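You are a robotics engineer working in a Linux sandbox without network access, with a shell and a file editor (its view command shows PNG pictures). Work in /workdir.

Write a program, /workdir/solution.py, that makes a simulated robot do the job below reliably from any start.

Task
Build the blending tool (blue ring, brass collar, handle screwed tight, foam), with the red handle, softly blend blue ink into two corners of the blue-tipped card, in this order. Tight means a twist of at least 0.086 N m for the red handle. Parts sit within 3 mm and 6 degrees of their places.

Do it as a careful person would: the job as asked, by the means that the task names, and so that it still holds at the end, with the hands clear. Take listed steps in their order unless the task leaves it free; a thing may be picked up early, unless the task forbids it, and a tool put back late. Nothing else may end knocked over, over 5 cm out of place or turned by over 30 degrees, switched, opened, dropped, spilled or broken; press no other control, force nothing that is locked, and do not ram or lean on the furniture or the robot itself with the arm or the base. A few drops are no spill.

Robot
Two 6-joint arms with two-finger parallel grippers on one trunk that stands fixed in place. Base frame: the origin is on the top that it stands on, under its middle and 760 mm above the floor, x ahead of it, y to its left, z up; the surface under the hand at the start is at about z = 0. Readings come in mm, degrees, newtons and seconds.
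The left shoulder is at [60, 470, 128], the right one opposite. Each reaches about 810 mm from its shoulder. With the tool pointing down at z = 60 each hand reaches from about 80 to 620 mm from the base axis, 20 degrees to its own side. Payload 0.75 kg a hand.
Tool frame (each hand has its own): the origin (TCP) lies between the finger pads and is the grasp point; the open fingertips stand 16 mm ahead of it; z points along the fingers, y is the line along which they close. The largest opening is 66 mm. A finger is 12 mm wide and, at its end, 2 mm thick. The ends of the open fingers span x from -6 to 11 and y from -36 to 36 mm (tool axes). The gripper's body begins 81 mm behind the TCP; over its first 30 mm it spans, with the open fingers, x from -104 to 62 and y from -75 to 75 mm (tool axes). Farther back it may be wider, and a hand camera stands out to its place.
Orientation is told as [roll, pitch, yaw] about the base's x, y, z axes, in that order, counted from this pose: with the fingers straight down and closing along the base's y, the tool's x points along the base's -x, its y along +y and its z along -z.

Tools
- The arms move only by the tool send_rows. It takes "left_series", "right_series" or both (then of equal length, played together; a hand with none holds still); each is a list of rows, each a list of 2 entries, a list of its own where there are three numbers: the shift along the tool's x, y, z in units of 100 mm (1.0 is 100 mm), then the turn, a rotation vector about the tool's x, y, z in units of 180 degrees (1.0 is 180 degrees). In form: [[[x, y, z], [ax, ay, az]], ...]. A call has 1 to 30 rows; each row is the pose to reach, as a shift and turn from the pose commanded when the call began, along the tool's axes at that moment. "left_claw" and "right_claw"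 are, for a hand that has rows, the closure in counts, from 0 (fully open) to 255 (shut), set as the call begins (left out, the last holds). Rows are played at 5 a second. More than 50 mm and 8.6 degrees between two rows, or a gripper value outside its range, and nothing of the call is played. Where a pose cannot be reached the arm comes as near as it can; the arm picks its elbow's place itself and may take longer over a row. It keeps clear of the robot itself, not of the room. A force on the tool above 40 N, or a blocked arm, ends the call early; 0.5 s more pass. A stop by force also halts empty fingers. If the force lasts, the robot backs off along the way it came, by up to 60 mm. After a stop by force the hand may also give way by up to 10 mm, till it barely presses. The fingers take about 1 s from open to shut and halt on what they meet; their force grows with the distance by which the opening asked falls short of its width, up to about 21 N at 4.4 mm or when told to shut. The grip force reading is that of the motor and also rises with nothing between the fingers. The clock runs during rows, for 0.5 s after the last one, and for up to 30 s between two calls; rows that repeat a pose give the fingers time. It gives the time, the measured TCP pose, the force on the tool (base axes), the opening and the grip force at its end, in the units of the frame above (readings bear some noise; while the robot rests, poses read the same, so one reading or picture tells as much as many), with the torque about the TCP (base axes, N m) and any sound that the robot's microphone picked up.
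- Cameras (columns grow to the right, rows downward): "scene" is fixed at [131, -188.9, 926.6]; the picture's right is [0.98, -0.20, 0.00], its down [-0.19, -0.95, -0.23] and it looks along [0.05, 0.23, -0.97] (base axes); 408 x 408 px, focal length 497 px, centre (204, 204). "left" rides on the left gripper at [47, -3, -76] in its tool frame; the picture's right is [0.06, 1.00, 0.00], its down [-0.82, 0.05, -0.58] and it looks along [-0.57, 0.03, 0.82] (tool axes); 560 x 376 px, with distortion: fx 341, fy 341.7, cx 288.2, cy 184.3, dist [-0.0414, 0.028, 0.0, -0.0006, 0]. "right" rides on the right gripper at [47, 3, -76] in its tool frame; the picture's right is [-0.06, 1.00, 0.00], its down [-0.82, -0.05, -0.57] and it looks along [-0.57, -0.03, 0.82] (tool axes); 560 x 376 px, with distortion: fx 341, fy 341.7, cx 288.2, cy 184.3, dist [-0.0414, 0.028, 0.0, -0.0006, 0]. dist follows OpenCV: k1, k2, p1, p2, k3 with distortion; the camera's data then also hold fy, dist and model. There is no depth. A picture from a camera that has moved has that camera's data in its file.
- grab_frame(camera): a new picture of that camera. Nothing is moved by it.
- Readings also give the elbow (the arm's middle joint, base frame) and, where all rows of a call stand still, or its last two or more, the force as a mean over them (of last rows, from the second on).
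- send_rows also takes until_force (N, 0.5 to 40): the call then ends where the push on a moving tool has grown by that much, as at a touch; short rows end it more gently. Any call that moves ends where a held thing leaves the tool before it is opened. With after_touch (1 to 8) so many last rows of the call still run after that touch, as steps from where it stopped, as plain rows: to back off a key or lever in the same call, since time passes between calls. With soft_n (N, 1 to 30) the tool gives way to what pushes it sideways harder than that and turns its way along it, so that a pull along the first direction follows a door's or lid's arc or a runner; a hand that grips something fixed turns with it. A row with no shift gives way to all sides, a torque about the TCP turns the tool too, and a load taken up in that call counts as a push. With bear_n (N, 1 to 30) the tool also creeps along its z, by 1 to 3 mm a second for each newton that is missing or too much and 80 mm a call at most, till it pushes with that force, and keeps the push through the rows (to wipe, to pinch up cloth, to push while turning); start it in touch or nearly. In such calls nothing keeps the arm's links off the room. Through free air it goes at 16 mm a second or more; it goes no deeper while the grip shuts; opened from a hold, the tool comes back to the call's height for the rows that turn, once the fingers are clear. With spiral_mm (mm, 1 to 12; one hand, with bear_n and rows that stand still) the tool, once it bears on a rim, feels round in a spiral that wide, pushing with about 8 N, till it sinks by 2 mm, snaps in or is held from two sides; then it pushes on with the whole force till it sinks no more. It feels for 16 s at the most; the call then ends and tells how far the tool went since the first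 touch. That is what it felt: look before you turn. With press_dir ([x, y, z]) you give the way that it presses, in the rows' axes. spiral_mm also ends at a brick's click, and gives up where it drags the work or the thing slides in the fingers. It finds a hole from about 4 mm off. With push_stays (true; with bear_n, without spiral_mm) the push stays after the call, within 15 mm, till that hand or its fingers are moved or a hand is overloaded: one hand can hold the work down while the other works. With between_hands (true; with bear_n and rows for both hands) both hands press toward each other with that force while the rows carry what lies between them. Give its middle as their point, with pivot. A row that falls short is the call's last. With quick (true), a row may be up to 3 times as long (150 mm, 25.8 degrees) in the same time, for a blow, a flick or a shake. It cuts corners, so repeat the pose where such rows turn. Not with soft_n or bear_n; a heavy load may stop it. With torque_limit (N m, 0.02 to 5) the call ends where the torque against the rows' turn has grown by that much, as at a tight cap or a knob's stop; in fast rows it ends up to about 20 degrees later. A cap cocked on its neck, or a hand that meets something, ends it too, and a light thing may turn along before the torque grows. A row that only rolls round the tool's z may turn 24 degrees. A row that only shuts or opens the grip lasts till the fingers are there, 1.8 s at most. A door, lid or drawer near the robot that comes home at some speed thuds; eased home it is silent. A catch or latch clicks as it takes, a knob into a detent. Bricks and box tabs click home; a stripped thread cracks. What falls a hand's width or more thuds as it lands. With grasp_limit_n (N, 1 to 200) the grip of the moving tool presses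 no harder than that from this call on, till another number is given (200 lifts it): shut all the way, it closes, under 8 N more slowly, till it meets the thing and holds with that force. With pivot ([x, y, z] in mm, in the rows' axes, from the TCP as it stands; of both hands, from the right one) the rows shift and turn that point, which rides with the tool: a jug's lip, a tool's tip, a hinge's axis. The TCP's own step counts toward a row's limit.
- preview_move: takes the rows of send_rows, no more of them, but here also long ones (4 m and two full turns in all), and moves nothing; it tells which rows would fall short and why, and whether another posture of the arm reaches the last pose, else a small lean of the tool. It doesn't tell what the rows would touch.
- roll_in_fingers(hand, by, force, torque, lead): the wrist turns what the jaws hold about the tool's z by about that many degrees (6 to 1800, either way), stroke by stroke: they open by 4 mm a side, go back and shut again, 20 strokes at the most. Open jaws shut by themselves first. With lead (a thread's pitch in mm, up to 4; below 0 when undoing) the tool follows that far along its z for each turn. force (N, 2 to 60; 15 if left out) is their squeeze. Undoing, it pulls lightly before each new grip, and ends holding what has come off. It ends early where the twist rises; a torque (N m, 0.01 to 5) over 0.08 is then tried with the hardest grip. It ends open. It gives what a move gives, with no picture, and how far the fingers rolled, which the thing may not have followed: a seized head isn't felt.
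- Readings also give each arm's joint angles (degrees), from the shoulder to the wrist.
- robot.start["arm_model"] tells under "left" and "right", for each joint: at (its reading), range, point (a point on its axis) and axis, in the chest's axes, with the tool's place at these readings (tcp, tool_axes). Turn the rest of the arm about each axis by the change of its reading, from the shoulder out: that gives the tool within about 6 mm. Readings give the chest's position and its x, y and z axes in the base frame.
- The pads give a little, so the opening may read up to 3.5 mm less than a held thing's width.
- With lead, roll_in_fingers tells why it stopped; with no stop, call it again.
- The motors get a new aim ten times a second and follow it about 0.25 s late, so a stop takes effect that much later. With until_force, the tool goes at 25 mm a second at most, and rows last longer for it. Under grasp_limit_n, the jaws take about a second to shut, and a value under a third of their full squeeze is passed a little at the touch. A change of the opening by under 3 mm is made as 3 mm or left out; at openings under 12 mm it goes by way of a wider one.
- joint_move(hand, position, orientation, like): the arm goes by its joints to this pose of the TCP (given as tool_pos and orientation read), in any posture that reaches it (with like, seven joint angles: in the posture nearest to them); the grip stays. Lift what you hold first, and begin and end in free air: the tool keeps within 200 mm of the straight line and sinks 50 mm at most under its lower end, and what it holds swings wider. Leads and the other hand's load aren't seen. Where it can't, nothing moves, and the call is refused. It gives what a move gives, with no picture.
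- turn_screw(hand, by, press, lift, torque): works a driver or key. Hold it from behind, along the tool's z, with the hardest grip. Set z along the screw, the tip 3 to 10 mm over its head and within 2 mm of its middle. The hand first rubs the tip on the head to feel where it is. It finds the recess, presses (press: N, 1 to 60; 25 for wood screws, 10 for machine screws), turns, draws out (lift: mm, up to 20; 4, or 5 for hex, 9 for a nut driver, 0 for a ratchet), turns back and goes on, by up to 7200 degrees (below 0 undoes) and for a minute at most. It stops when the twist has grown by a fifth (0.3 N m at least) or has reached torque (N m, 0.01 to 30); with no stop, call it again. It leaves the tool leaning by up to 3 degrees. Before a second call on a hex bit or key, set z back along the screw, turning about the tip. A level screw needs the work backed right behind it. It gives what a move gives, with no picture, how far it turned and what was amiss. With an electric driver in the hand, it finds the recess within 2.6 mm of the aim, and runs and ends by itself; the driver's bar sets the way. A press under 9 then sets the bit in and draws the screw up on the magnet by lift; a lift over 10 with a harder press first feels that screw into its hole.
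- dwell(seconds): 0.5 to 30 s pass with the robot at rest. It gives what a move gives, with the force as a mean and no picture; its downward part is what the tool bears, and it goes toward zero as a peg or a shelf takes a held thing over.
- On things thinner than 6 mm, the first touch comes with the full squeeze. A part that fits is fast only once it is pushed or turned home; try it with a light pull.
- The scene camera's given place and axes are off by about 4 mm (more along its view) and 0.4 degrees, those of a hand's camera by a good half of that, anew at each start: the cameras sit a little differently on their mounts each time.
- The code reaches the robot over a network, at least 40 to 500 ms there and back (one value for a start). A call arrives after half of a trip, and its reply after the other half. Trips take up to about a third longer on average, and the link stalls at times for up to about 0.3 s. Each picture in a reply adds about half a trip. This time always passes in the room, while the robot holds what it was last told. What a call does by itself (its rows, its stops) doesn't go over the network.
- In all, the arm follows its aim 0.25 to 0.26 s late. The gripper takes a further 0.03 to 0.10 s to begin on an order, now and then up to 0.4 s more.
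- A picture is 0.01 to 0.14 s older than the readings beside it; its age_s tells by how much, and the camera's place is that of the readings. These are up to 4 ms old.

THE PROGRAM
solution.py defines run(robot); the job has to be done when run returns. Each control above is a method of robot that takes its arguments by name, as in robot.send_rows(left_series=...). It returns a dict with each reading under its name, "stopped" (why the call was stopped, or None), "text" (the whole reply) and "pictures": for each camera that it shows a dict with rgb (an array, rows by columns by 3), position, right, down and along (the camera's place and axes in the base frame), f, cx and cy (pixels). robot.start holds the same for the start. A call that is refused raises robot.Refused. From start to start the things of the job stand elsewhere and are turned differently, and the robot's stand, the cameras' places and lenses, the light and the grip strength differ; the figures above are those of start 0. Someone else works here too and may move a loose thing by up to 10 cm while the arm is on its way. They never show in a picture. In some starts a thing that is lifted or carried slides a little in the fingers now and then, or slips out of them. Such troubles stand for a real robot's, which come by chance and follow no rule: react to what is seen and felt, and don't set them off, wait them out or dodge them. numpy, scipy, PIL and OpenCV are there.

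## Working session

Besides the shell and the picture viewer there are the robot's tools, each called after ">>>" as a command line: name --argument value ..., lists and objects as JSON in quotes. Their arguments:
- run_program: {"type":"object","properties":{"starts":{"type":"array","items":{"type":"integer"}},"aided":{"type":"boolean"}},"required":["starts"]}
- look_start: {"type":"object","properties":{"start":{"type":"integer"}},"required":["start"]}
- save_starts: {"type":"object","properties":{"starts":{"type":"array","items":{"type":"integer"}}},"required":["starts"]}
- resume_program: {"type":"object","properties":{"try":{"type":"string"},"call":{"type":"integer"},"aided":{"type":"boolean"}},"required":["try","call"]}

Start 0 reads:
time_s: 0.0
left_tool_pos: [353.8, 28.9, 214.7]
left_orientation: [0.6, 0.4, 0.0]
left_ft_force: [-0.8, 0.1, 0.5]
left_moment: [-0.01, 0.0, -0.02]
left_width: 66.1
left_grasp_force: 0.0
left_joint angles: [56.3, 46.8, 0.0, 18.7, 0.0, 115.2, 56.3]
left_elbow: [204.0, 254.0, 290.1]
right_tool_pos: [319.8, -314.5, 332.5]
right_orientation: [-0.3, 0.4, 0.0]
right_ft_force: [-0.4, 0.0, 0.2]
right_moment: [0.01, -0.04, 0.02]
right_width: 66.1
right_grasp_force: 0.1
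right_joint angles: [30.9, -7.2, 0.0, 78.0, 0.0, 109.8, 30.8]
right_elbow: [77.9, -459.0, 433.0]
chest position: [-0.1, 0.1, 127.8]
chest axes: [[1.0, -0.0002, 0.0], [0.0002, 1.0, 0.0], [0.0, 0.0, 1.0]]
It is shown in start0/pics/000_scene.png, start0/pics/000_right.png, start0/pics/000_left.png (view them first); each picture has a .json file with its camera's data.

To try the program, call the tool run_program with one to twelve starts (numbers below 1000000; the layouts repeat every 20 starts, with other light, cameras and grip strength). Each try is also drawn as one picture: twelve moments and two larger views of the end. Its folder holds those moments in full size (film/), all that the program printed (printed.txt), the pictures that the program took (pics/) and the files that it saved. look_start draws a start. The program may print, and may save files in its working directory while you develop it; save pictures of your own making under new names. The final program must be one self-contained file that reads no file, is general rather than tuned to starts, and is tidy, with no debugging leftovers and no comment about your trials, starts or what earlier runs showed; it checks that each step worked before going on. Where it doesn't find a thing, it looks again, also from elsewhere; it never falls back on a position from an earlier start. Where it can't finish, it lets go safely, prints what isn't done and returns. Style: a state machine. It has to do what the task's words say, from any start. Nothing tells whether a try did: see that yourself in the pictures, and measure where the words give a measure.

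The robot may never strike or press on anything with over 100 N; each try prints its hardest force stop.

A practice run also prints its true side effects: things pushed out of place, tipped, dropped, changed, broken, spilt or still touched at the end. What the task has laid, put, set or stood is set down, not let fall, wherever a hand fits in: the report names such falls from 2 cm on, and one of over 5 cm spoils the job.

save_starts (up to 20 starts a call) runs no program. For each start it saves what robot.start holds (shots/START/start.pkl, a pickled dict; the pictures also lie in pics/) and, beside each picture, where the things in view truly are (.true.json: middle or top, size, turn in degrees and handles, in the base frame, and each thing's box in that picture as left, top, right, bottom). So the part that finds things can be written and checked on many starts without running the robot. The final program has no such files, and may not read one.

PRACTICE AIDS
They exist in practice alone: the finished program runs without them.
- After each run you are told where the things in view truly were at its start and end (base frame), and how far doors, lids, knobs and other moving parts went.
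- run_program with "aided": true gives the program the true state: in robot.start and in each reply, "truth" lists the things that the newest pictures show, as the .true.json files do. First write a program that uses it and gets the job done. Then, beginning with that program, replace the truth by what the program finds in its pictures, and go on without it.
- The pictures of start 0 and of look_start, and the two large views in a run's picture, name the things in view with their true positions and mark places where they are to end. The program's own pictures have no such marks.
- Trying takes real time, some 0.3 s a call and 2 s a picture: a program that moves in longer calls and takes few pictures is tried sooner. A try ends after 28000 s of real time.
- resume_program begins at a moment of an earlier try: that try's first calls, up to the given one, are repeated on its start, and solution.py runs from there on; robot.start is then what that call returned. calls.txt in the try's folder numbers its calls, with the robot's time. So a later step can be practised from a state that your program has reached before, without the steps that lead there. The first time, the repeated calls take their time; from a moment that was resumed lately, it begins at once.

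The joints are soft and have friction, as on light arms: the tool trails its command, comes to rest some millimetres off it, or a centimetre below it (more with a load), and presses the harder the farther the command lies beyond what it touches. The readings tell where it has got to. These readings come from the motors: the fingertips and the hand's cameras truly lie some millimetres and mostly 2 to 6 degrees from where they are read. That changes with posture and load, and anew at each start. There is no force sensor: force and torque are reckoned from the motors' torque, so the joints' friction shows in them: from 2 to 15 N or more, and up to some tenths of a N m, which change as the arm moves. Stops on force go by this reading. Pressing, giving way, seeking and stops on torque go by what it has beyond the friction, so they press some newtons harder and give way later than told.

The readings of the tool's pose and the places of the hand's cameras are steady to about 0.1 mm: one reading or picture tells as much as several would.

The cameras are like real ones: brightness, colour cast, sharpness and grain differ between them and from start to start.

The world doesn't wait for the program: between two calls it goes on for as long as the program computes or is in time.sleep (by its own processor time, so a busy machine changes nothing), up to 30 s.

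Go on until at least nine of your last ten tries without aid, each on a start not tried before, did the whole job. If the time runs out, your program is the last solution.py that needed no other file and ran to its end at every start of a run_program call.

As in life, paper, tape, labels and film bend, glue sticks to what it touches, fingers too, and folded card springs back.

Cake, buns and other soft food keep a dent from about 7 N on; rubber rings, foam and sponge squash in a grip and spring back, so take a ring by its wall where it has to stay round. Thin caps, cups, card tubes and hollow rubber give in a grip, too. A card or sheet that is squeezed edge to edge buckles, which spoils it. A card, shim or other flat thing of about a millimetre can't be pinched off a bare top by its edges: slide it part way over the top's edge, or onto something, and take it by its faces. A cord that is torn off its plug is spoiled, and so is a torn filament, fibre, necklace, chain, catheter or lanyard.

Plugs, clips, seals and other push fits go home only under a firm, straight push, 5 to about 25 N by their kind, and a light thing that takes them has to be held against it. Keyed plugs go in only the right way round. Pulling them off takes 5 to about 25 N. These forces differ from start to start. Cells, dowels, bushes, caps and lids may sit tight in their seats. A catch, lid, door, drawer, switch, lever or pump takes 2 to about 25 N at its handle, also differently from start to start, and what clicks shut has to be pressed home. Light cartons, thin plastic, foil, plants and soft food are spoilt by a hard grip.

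```bash
cd /workdir; ls -laR . | head -50; for f in start0/pics/*.json; do echo $f; cat $f; echo; done; nproc; python3 --version
```

```text
.:
total 16
drwxr-xr-x  4 agent agent 4096 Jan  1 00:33 .
drwxr-xr-x 22 root  root  4096 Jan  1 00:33 ..
drwxr-xr-x  2 agent agent 4096 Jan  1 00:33 pics
drwxr-xr-x  3 agent agent 4096 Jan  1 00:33 start0

./pics:
total 8
drwxr-xr-x 2 agent agent 4096 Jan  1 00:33 .
drwxr-xr-x 4 agent agent 4096 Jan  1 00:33 ..

./start0:
total 12
drwxr-xr-x 3 agent agent 4096 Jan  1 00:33 .
drwxr-xr-x 4 agent agent 4096 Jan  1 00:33 ..
drwxr-xr-x 2 agent agent 4096 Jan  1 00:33 pics

./start0/pics:
total 792
drwxr-xr-x 2 agent agent   4096 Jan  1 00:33 .
drwxr-xr-x 3 agent agent   4096 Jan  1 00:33 ..
-rw-r--r-- 1 agent agent    269 Jan  1  1970 000_left.json
-rw-r--r-- 1 agent agent 293858 Jan  1  1970 000_left.png
-rw-r--r-- 1 agent agent    271 Jan  1  1970 000_right.json
-rw-r--r-- 1 agent agent 247485 Jan  1  1970 000_right.png
-rw-r--r-- 1 agent agent    195 Jan  1  1970 000_scene.json
-rw-r--r-- 1 agent agent 243535 Jan  1  1970 000_scene.png
start0/pics/000_left.json
{"position": [306.3, 24.7, 291.2], "right": [-0.0591, 0.9982, 0.0107], "down": [0.8212, 0.0425, 0.5691], "along": [0.5676, 0.0425, -0.8221], "f": 341.0, "cx": 288.2, "cy": 184.3, "fy": 341.7, "dist": [-0.0414, 0.028, 0.0, -0.0006, 0], "model": "radial", "age_s": 0.021}
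start0/pics/000_right.json
{"position": [273.2, -312.3, 409.0], "right": [0.0592, 0.9982, -0.006], "down": [0.8216, -0.0453, 0.5682], "along": [0.567, -0.0386, -0.8229], "f": 341.0, "cx": 288.2, "cy": 184.3, "fy": 341.7, "dist": [-0.0414, 0.028, 0.0, -0.0006, 0], "model": "radial", "age_s": 0.039}
start0/pics/000_scene.json
{"position": [131.0, -188.9, 926.6], "right": [0.9807, -0.1953, 0.0], "down": [-0.1898, -0.9533, -0.2349], "along": [0.0459, 0.2304, -0.972], "f": 496.9, "cx": 204.0, "cy": 204.0, "age_s": 0.024}
2
Python 3.13.15
```

View /workdir/start0/pics/000_scene.png

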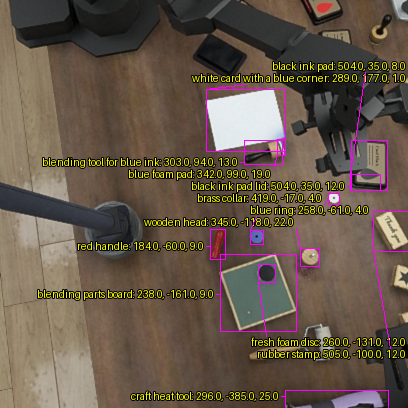

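View /workdir/start0/pics/000_right.png

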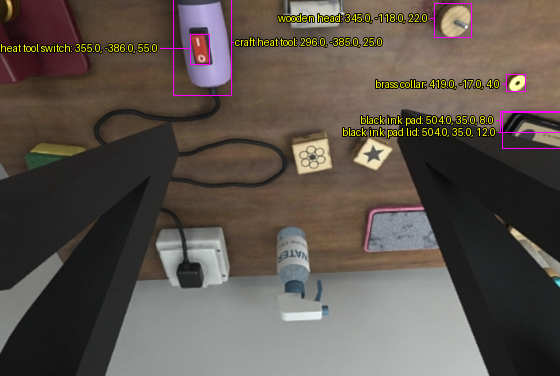

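View /workdir/start0/pics/000_left.png

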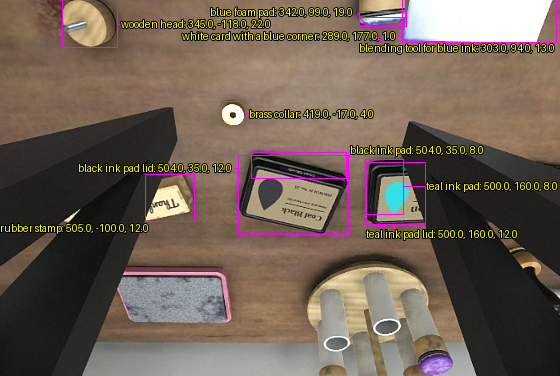

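>>> save_starts --starts '[0,1,2,3,4,5,6,7,8,9,10,11,12,13,14,15,16,17,18,19]'

```text
shots/0: start.pkl, pics/000_scene.true.json, pics/000_right.true.json, pics/000_left.true.json
shots/1: start.pkl, pics/000_scene.true.json, pics/000_right.true.json, pics/000_left.true.json
shots/2: start.pkl, pics/000_scene.true.json, pics/000_right.true.json, pics/000_left.true.json
shots/3: start.pkl, pics/000_scene.true.json, pics/000_right.true.json, pics/000_left.true.json
shots/4: start.pkl, pics/000_scene.true.json, pics/000_right.true.json, pics/000_left.true.json
shots/5: start.pkl, pics/000_scene.true.json, pics/000_right.true.json, pics/000_left.true.json
shots/6: start.pkl, pics/000_scene.true.json, pics/000_right.true.json, pics/000_left.true.json
shots/7: start.pkl, pics/000_scene.true.json, pics/000_right.true.json, pics/000_left.true.json
shots/8: start.pkl, pics/000_scene.true.json, pics/000_right.true.json, pics/000_left.true.json
shots/9: start.pkl, pics/000_scene.true.json, pics/000_right.true.json, pics/000_left.true.json
shots/10: start.pkl, pics/000_scene.true.json, pics/000_right.true.json, pics/000_left.true.json
shots/11: start.pkl, pics/000_scene.true.json, pics/000_right.true.json, pics/000_left.true.json
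shots/12: start.pkl, pics/000_scene.true.json, pics/000_right.true.json, pics/000_left.true.json
shots/13: start.pkl, pics/000_scene.true.json, pics/000_right.true.json, pics/000_left.true.json
shots/14: start.pkl, pics/000_scene.true.json, pics/000_right.true.json, pics/000_left.true.json
shots/15: start.pkl, pics/000_scene.true.json, pics/000_right.true.json, pics/000_left.true.json
shots/16: start.pkl, pics/000_scene.true.json, pics/000_right.true.json, pics/000_left.true.json
shots/17: start.pkl, pics/000_scene.true.json, pics/000_right.true.json, pics/000_left.true.json
shots/18: start.pkl, pics/000_scene.true.json, pics/000_right.true.json, pics/000_left.true.json
shots/19: start.pkl, pics/000_scene.true.json, pics/000_right.true.json, pics/000_left.true.json
```

```bash
cd /workdir; ls shots/0 shots/0/pics; for f in shots/0/pics/*.true.json; do echo $f; cat $f; echo; done; python3 -c "
import pickle
d=pickle.load(open('shots/0/start.pkl','rb'))
for k,v in d.items():
    if k=='pictures':
        for c,p in v.items():
            print(c,{a:(b if a!='rgb' else b.shape) for a,b in p.items()})
    else: print(k,':',v)
"
```

```text
shots/0:
pics
start.pkl

shots/0/pics:
000_left.json
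000_left.png
000_left.true.json
000_right.json
000_right.png
000_right.true.json
000_scene.json
000_scene.png
000_scene.true.json
shots/0/pics/000_left.true.json
{"time_s": 0.0, "things": [{"name": "wooden head", "centre": [345.0, -118.0, 22.0], "size": [31.0, 31.0, 43.0], "yaw": -4.0, "tilt": 0, "foot_top_z": [0.0, 43.0], "box": [62, -2, 117, 47]}, {"name": "blue ring", "centre": [258.0, -61.0, 4.0], "size": [25.0, 24.0, 8.0], "yaw": 131.0, "tilt": 0, "foot_top_z": [0.0, 8.0]}, {"name": "brass collar", "centre": [419.0, -17.0, 4.0], "size": [19.0, 18.0, 8.0], "yaw": -79.0, "tilt": 0, "foot_top_z": [0.0, 8.0], "box": [221, 101, 245, 125]}, {"name": "fresh foam disc", "centre": [260.0, -131.0, 12.0], "size": [32.0, 32.0, 6.0], "yaw": -83.0, "tilt": 180, "foot_top_z": [9.0, 15.0]}, {"name": "red handle", "centre": [184.0, -60.0, 9.0], "size": [19.0, 19.0, 56.0], "yaw": 156.0, "tilt": 89, "foot_top_z": [-4.0, 22.0]}, {"name": "white card with a blue corner", "centre": [289.0, 177.0, 1.0], "corners": [[359.0, 122.0, 0.0], [359.0, 230.0, 0.0], [220.0, 231.0, 0.0], [219.0, 123.0, 0.0]], "top_z": 1.0, "own_corners": [[220.0, 231.0, 0.0], [219.0, 123.0, 0.0], [359.0, 122.0, 0.0], [359.0, 230.0, 0.0]], "lies_open": 1.0, "box": [402, -11, 556, 42]}, {"name": "blue foam pad", "centre": [342.0, 99.0, 19.0], "size": [32.0, 32.0, 6.0], "yaw": -84.0, "tilt": 81, "foot_top_z": [0.0, 37.0], "box": [359, 11, 406, 26]}, {"name": "blending tool for blue ink", "centre": [303.0, 94.0, 13.0], "size": [31.0, 31.0, 72.0], "yaw": -84.0, "tilt": 99, "foot_top_z": [-10.0, 35.0], "box": [359, -11, 405, 17]}, {"name": "black ink pad lid", "centre": [504.0, 35.0, 12.0], "size": [96.0, 69.0, 14.0], "yaw": -106.0, "tilt": 0, "foot_top_z": [5.0, 19.0], "box": [238, 155, 348, 234]}, {"name": "black ink pad",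 "centre": [504.0, 35.0, 8.0], "size": [96.0, 69.0, 16.0], "yaw": -106.0, "tilt": 0, "foot_top_z": [0.0, 16.0], "box": [251, 152, 346, 178]}, {"name": "teal ink pad lid", "centre": [500.0, 160.0, 12.0], "size": [96.0, 69.0, 14.0], "yaw": -87.0, "tilt": 0, "foot_top_z": [5.0, 19.0], "box": [366, 162, 425, 224]}, {"name": "rubber stamp", "centre": [505.0, -100.0, 12.0], "size": [66.0, 32.0, 24.0], "yaw": -76.0, "tilt": 0, "foot_top_z": [0.0, 24.0], "box": [145, 174, 194, 221]}, {"name": "teal ink pad", "centre": [500.0, 160.0, 8.0], "size": [96.0, 69.0, 16.0], "yaw": -87.0, "tilt": 0, "foot_top_z": [0.0, 16.0], "box": [365, 159, 403, 214]}, {"name": "heat tool switch", "centre": [355.0, -386.0, 55.0], "moves": "turns", "axis": [0.0, -1.0, -0.01], "pivot": [355.0, -386.0, 52.0], "now": -12.0, "shut_open": [-12.0, 12.0]}, {"name": "blending parts board", "centre": [238.0, -161.0, 9.0], "size": [110.0, 110.0, 17.0], "yaw": 97.0, "tilt": 0, "foot_top_z": [0.0, 17.0]}, {"name": "craft heat tool", "centre": [296.0, -385.0, 25.0], "size": [60.0, 204.0, 53.0], "yaw": -90.0, "tilt": 1, "foot_top_z": [-2.0, 52.0]}]}
shots/0/pics/000_right.true.json
{"time_s": 0.0, "things": [{"name": "wooden head", "centre": [345.0, -118.0, 22.0], "size": [31.0, 31.0, 43.0], "yaw": -4.0, "tilt": 0, "foot_top_z": [0.0, 43.0], "box": [434, 3, 471, 37]}, {"name": "blue ring", "centre": [258.0, -61.0, 4.0], "size": [25.0, 24.0, 8.0], "yaw": 131.0, "tilt": 0, "foot_top_z": [0.0, 8.0]}, {"name": "brass collar", "centre": [419.0, -17.0, 4.0], "size": [19.0, 18.0, 8.0], "yaw": -79.0, "tilt": 0, "foot_top_z": [0.0, 8.0], "box": [506, 74, 525, 91]}, {"name": "fresh foam disc", "centre": [260.0, -131.0, 12.0], "size": [32.0, 32.0, 6.0], "yaw": -83.0, "tilt": 180, "foot_top_z": [9.0, 15.0]}, {"name": "red handle",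 "centre": [184.0, -60.0, 9.0], "size": [19.0, 19.0, 56.0], "yaw": 156.0, "tilt": 89, "foot_top_z": [-4.0, 22.0]}, {"name": "white card with a blue corner", "centre": [289.0, 177.0, 1.0], "corners": [[359.0, 122.0, 0.0], [359.0, 230.0, 0.0], [220.0, 231.0, 0.0], [219.0, 123.0, 0.0]], "top_z": 1.0, "own_corners": [[220.0, 231.0, 0.0], [219.0, 123.0, 0.0], [359.0, 122.0, 0.0], [359.0, 230.0, 0.0]], "lies_open": 1.0}, {"name": "blue foam pad", "centre": [342.0, 99.0, 19.0], "size": [32.0, 32.0, 6.0], "yaw": -84.0, "tilt": 81, "foot_top_z": [0.0, 37.0]}, {"name": "blending tool for blue ink", "centre": [303.0, 94.0, 13.0], "size": [31.0, 31.0, 72.0], "yaw": -84.0, "tilt": 99, "foot_top_z": [-10.0, 35.0]}, {"name": "black ink pad lid", "centre": [504.0, 35.0, 12.0], "size": [96.0, 69.0, 14.0], "yaw": -106.0, "tilt": 0, "foot_top_z": [5.0, 19.0], "box": [502, 112, 578, 148]}, {"name": "black ink pad", "centre": [504.0, 35.0, 8.0], "size": [96.0, 69.0, 16.0], "yaw": -106.0, "tilt": 0, "foot_top_z": [0.0, 16.0], "box": [500, 111, 572, 132]}, {"name": "teal ink pad lid", "centre": [500.0, 160.0, 12.0], "size": [96.0, 69.0, 14.0], "yaw": -87.0, "tilt": 0, "foot_top_z": [5.0, 19.0]}, {"name": "rubber stamp", "centre": [505.0, -100.0, 12.0], "size": [66.0, 32.0, 24.0], "yaw": -76.0, "tilt": 0, "foot_top_z": [0.0, 24.0]}, {"name": "teal ink pad", "centre": [500.0, 160.0, 8.0], "size": [96.0, 69.0, 16.0], "yaw": -87.0, "tilt": 0, "foot_top_z": [0.0, 16.0]}, {"name": "heat tool switch", "centre": [355.0, -386.0, 55.0], "moves": "turns", "axis": [0.0, -1.0, -0.01], "pivot": [355.0, -386.0, 52.0], "now": -12.0, "shut_open": [-12.0, 12.0], "box": [190, 34, 209, 64]}, {"name": "blending parts board", "centre": [238.0, -161.0, 9.0], "size": [110.0, 110.0, 17.0], "yaw": 97.0, "tilt": 0, "foot_top_z":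 [0.0, 17.0]}, {"name": "craft heat tool", "centre": [296.0, -385.0, 25.0], "size": [60.0, 204.0, 53.0], "yaw": -90.0, "tilt": 1, "foot_top_z": [-2.0, 52.0], "box": [173, -11, 231, 95]}]}
shots/0/pics/000_scene.true.json
{"time_s": 0.0, "things": [{"name": "wooden head", "centre": [345.0, -118.0, 22.0], "size": [31.0, 31.0, 43.0], "yaw": -4.0, "tilt": 0, "foot_top_z": [0.0, 43.0], "box": [300, 248, 319, 266]}, {"name": "blue ring", "centre": [258.0, -61.0, 4.0], "size": [25.0, 24.0, 8.0], "yaw": 131.0, "tilt": 0, "foot_top_z": [0.0, 8.0], "box": [250, 230, 263, 244]}, {"name": "brass collar", "centre": [419.0, -17.0, 4.0], "size": [19.0, 18.0, 8.0], "yaw": -79.0, "tilt": 0, "foot_top_z": [0.0, 8.0], "box": [328, 193, 339, 204]}, {"name": "fresh foam disc", "centre": [260.0, -131.0, 12.0], "size": [32.0, 32.0, 6.0], "yaw": -83.0, "tilt": 180, "foot_top_z": [9.0, 15.0], "box": [258, 264, 275, 282]}, {"name": "red handle", "centre": [184.0, -60.0, 9.0], "size": [19.0, 19.0, 56.0], "yaw": 156.0, "tilt": 89, "foot_top_z": [-4.0, 22.0], "box": [210, 229, 225, 259]}, {"name": "white card with a blue corner", "centre": [289.0, 177.0, 1.0], "corners": [[359.0, 122.0, 0.0], [359.0, 230.0, 0.0], [220.0, 231.0, 0.0], [219.0, 123.0, 0.0]], "top_z": 1.0, "own_corners": [[220.0, 231.0, 0.0], [219.0, 123.0, 0.0], [359.0, 122.0, 0.0], [359.0, 230.0, 0.0]], "lies_open": 1.0, "box": [206, 89, 285, 151]}, {"name": "blue foam pad", "centre": [342.0, 99.0, 19.0], "size": [32.0, 32.0, 6.0], "yaw": -84.0, "tilt": 81, "foot_top_z": [0.0, 37.0], "box": [277, 139, 285, 155]}, {"name": "blending tool for blue ink", "centre": [303.0, 94.0, 13.0], "size": [31.0, 31.0, 72.0], "yaw": -84.0, "tilt": 99, "foot_top_z": [-10.0, 35.0], "box": [244, 140, 282, 164]}, {"name": "black ink pad lid", "centre": [504.0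, 35.0, 12.0], "size": [96.0, 69.0, 14.0], "yaw": -106.0, "tilt": 0, "foot_top_z": [5.0, 19.0], "box": [351, 140, 387, 190]}, {"name": "black ink pad", "centre": [504.0, 35.0, 8.0], "size": [96.0, 69.0, 16.0], "yaw": -106.0, "tilt": 0, "foot_top_z": [0.0, 16.0], "box": [350, 174, 380, 190]}, {"name": "teal ink pad lid", "centre": [500.0, 160.0, 12.0], "size": [96.0, 69.0, 14.0], "yaw": -87.0, "tilt": 0, "foot_top_z": [5.0, 19.0]}, {"name": "rubber stamp", "centre": [505.0, -100.0, 12.0], "size": [66.0, 32.0, 24.0], "yaw": -76.0, "tilt": 0, "foot_top_z": [0.0, 24.0], "box": [373, 211, 408, 251]}, {"name": "teal ink pad", "centre": [500.0, 160.0, 8.0], "size": [96.0, 69.0, 16.0], "yaw": -87.0, "tilt": 0, "foot_top_z": [0.0, 16.0]}, {"name": "heat tool switch", "centre": [355.0, -386.0, 55.0], "moves": "turns", "axis": [0.0, -1.0, -0.01], "pivot": [355.0, -386.0, 52.0], "now": -12.0, "shut_open": [-12.0, 12.0]}, {"name": "blending parts board", "centre": [238.0, -161.0, 9.0], "size": [110.0, 110.0, 17.0], "yaw": 97.0, "tilt": 0, "foot_top_z": [0.0, 17.0], "box": [220, 254, 296, 331]}, {"name": "craft heat tool", "centre": [296.0, -385.0, 25.0], "size": [60.0, 204.0, 53.0], "yaw": -90.0, "tilt": 1, "foot_top_z": [-2.0, 52.0], "box": [285, 390, 388, 408]}]}
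stopped : None
text : time_s: 0.0
left_tool_pos: [353.8, 28.9, 214.7]
left_orientation: [0.6, 0.4, 0.0]
left_ft_force: [-0.8, 0.1, 0.5]
left_moment: [-0.01, 0.0, -0.02]
left_width: 66.1
left_grasp_force: 0.0
left_joint angles: [56.3, 46.8, 0.0, 18.7, 0.0, 115.2, 56.3]
left_elbow: [204.0, 254.0, 290.1]
right_tool_pos: [319.8, -314.5, 332.5]
right_orientation: [-0.3, 0.4, 0.0]
right_ft_force: [-0.4, 0.0, 0.2]
right_moment: [0.01, -0.04, 0.02]
right_width: 66.1
right_grasp_force: 0.1
right_joint angles: [30.9, -7.2, 0.0, 78.0, 0.0, 109.8, 30.8]
right_elbow: [77.9, -459.0, 433.0]
chest position: [-0.1, 0.1, 127.8]
chest axes: [[1.0, -0.0002, 0.0], [0.0002, 1.0, 0.0], [0.0, 0.0, 1.0]]
time_s : 0.0
left_tool_pos : [353.8, 28.9, 214.7]
left_orientation : [0.6, 0.4, 0.0]
left_ft_force : [-0.8, 0.1, 0.5]
left_moment : [-0.01, 0.0, -0.02]
left_width : 66.1
left_grasp_force : 0.0
left_joint angles : [56.3, 46.8, 0.0, 18.7, 0.0, 115.2, 56.3]
left_elbow : [204.0, 254.0, 290.1]
right_tool_pos : [319.8, -314.5, 332.5]
right_orientation : [-0.3, 0.4, 0.0]
right_ft_force : [-0.4, 0.0, 0.2]
right_moment : [0.01, -0.04, 0.02]
right_width : 66.1
right_grasp_force : 0.1
right_joint angles : [30.9, -7.2, 0.0, 78.0, 0.0, 109.8, 30.8]
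right_elbow : [77.9, -459.0, 433.0]
chest position : [-0.1, 0.1, 127.8]
chest axes : [[1.0, -0.0002, 0.0], [0.0002, 1.0, 0.0], [0.0, 0.0, 1.0]]
scene {'position': array([ 131. , -188.9,  926.6]), 'right': array([ 0.9807, -0.1953,  0.    ]), 'down': array([-0.1898, -0.9533, -0.2349]), 'along': array([ 0.0459,  0.2304, -0.972 ]), 'f': 496.9, 'cx': 204.0, 'cy': 204.0, 'age_s': 0.024, 'rgb': (408, 408, 3)}
right {'position': array([ 273.2, -312.3,  409. ]), 'right': array([ 0.0592,  0.9982, -0.006 ]), 'down': array([ 0.8216, -0.0453,  0.5682]), 'along': array([ 0.567 , -0.0386, -0.8229]), 'f': 341.0, 'cx': 288.2, 'cy': 184.3, 'fy': 341.7, 'dist': array([-0.0414,  0.028 ,  0.    , -0.0006,  0.    ]), 'model': 'radial', 'age_s': 0.039, 'rgb': (376, 560, 3)}
left {'position': array([306.3,  24.7, 291.2]), 'right': array([-0.0591,  0.9982,  0.0107]), 'down': array([0.8212, 0.0425, 0.5691]), 'along': array([ 0.5676,  0.0425, -0.8221]), 'f': 341.0, 'cx': 288.2, 'cy': 184.3, 'fy': 341.7, 'dist': array([-0.0414,  0.028 ,  0.    , -0.0006,  0.    ]), 'model': 'radial', 'age_s': 0.021, 'rgb': (376, 560, 3)}
arm_model : {'left': {'at': [56.33, 46.79, 0.0, 18.7, 0.03, 115.24, 56.28], 'range': [[-175.0, 175.0], [-104.0, 70.0], [0.0, 0.0], [2.0, 178.0], [-175.0, 175.0], [-105.0, 126.0], [-175.0, 175.0]], 'point': [[60.0, 470.0, -48.0], [60.0, 470.0, 0.0], [60.0, 470.0, 0.0], [203.8, 254.1, 162.0], [304.7, 102.6, 245.0], [355.2, 26.9, 286.5], [354.4, 28.0, 181.7]], 'axis': [[0.0, 0.0, -1.0], [0.8322, 0.5544, 0.0], [0.0, 0.0, 0.0], [0.8322, 0.5544, 0.0], [-0.5045, 0.7573, -0.4148], [0.8324, 0.5542, -0.0006], [0.0076, -0.0103, 0.9999]], 'slides': [False, False, False, False, False, False, False], 'tcp': [353.7, 29.0, 86.7], 'tool_axes': [[-1.0, 0.0003, 0.0068], [0.0004, 0.9999, 0.0103], [-0.0068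, 0.0103, -0.9999]]}, 'right': {'at': [30.9, -7.19, 0.0, 77.96, -0.02, 109.81, 30.79], 'range': [[-175.0, 175.0], [-104.0, 70.0], [0.0, 0.0], [2.0, 178.0], [-175.0, 175.0], [-105.0, 126.0], [-175.0, 175.0]], 'point': [[60.0, -470.0, -48.0], [60.0, -470.0, 0.0], [60.0, -470.0, 0.0], [78.5, -458.9, 305.1], [240.5, -362.0, 371.0], [321.6, -313.5, 403.9], [320.7, -314.1, 299.2]], 'axis': [[0.0, 0.0, 1.0], [-0.5135, 0.8581, 0.0], [0.0, 0.0, 0.0], [-0.5135, 0.8581, 0.0], [0.8102, 0.4849, 0.3293], [-0.5134, 0.8582, -0.0003], [-0.0085, -0.0055, -0.9999]], 'slides': [False, False, False, False, False, False, False], 'tcp': [319.9, -314.6, 204.2], 'tool_axes': [[-1.0, -0.001, 0.0077], [-0.001, 1.0, -0.0055], [-0.0077, -0.0055, -1.0]]}}
```

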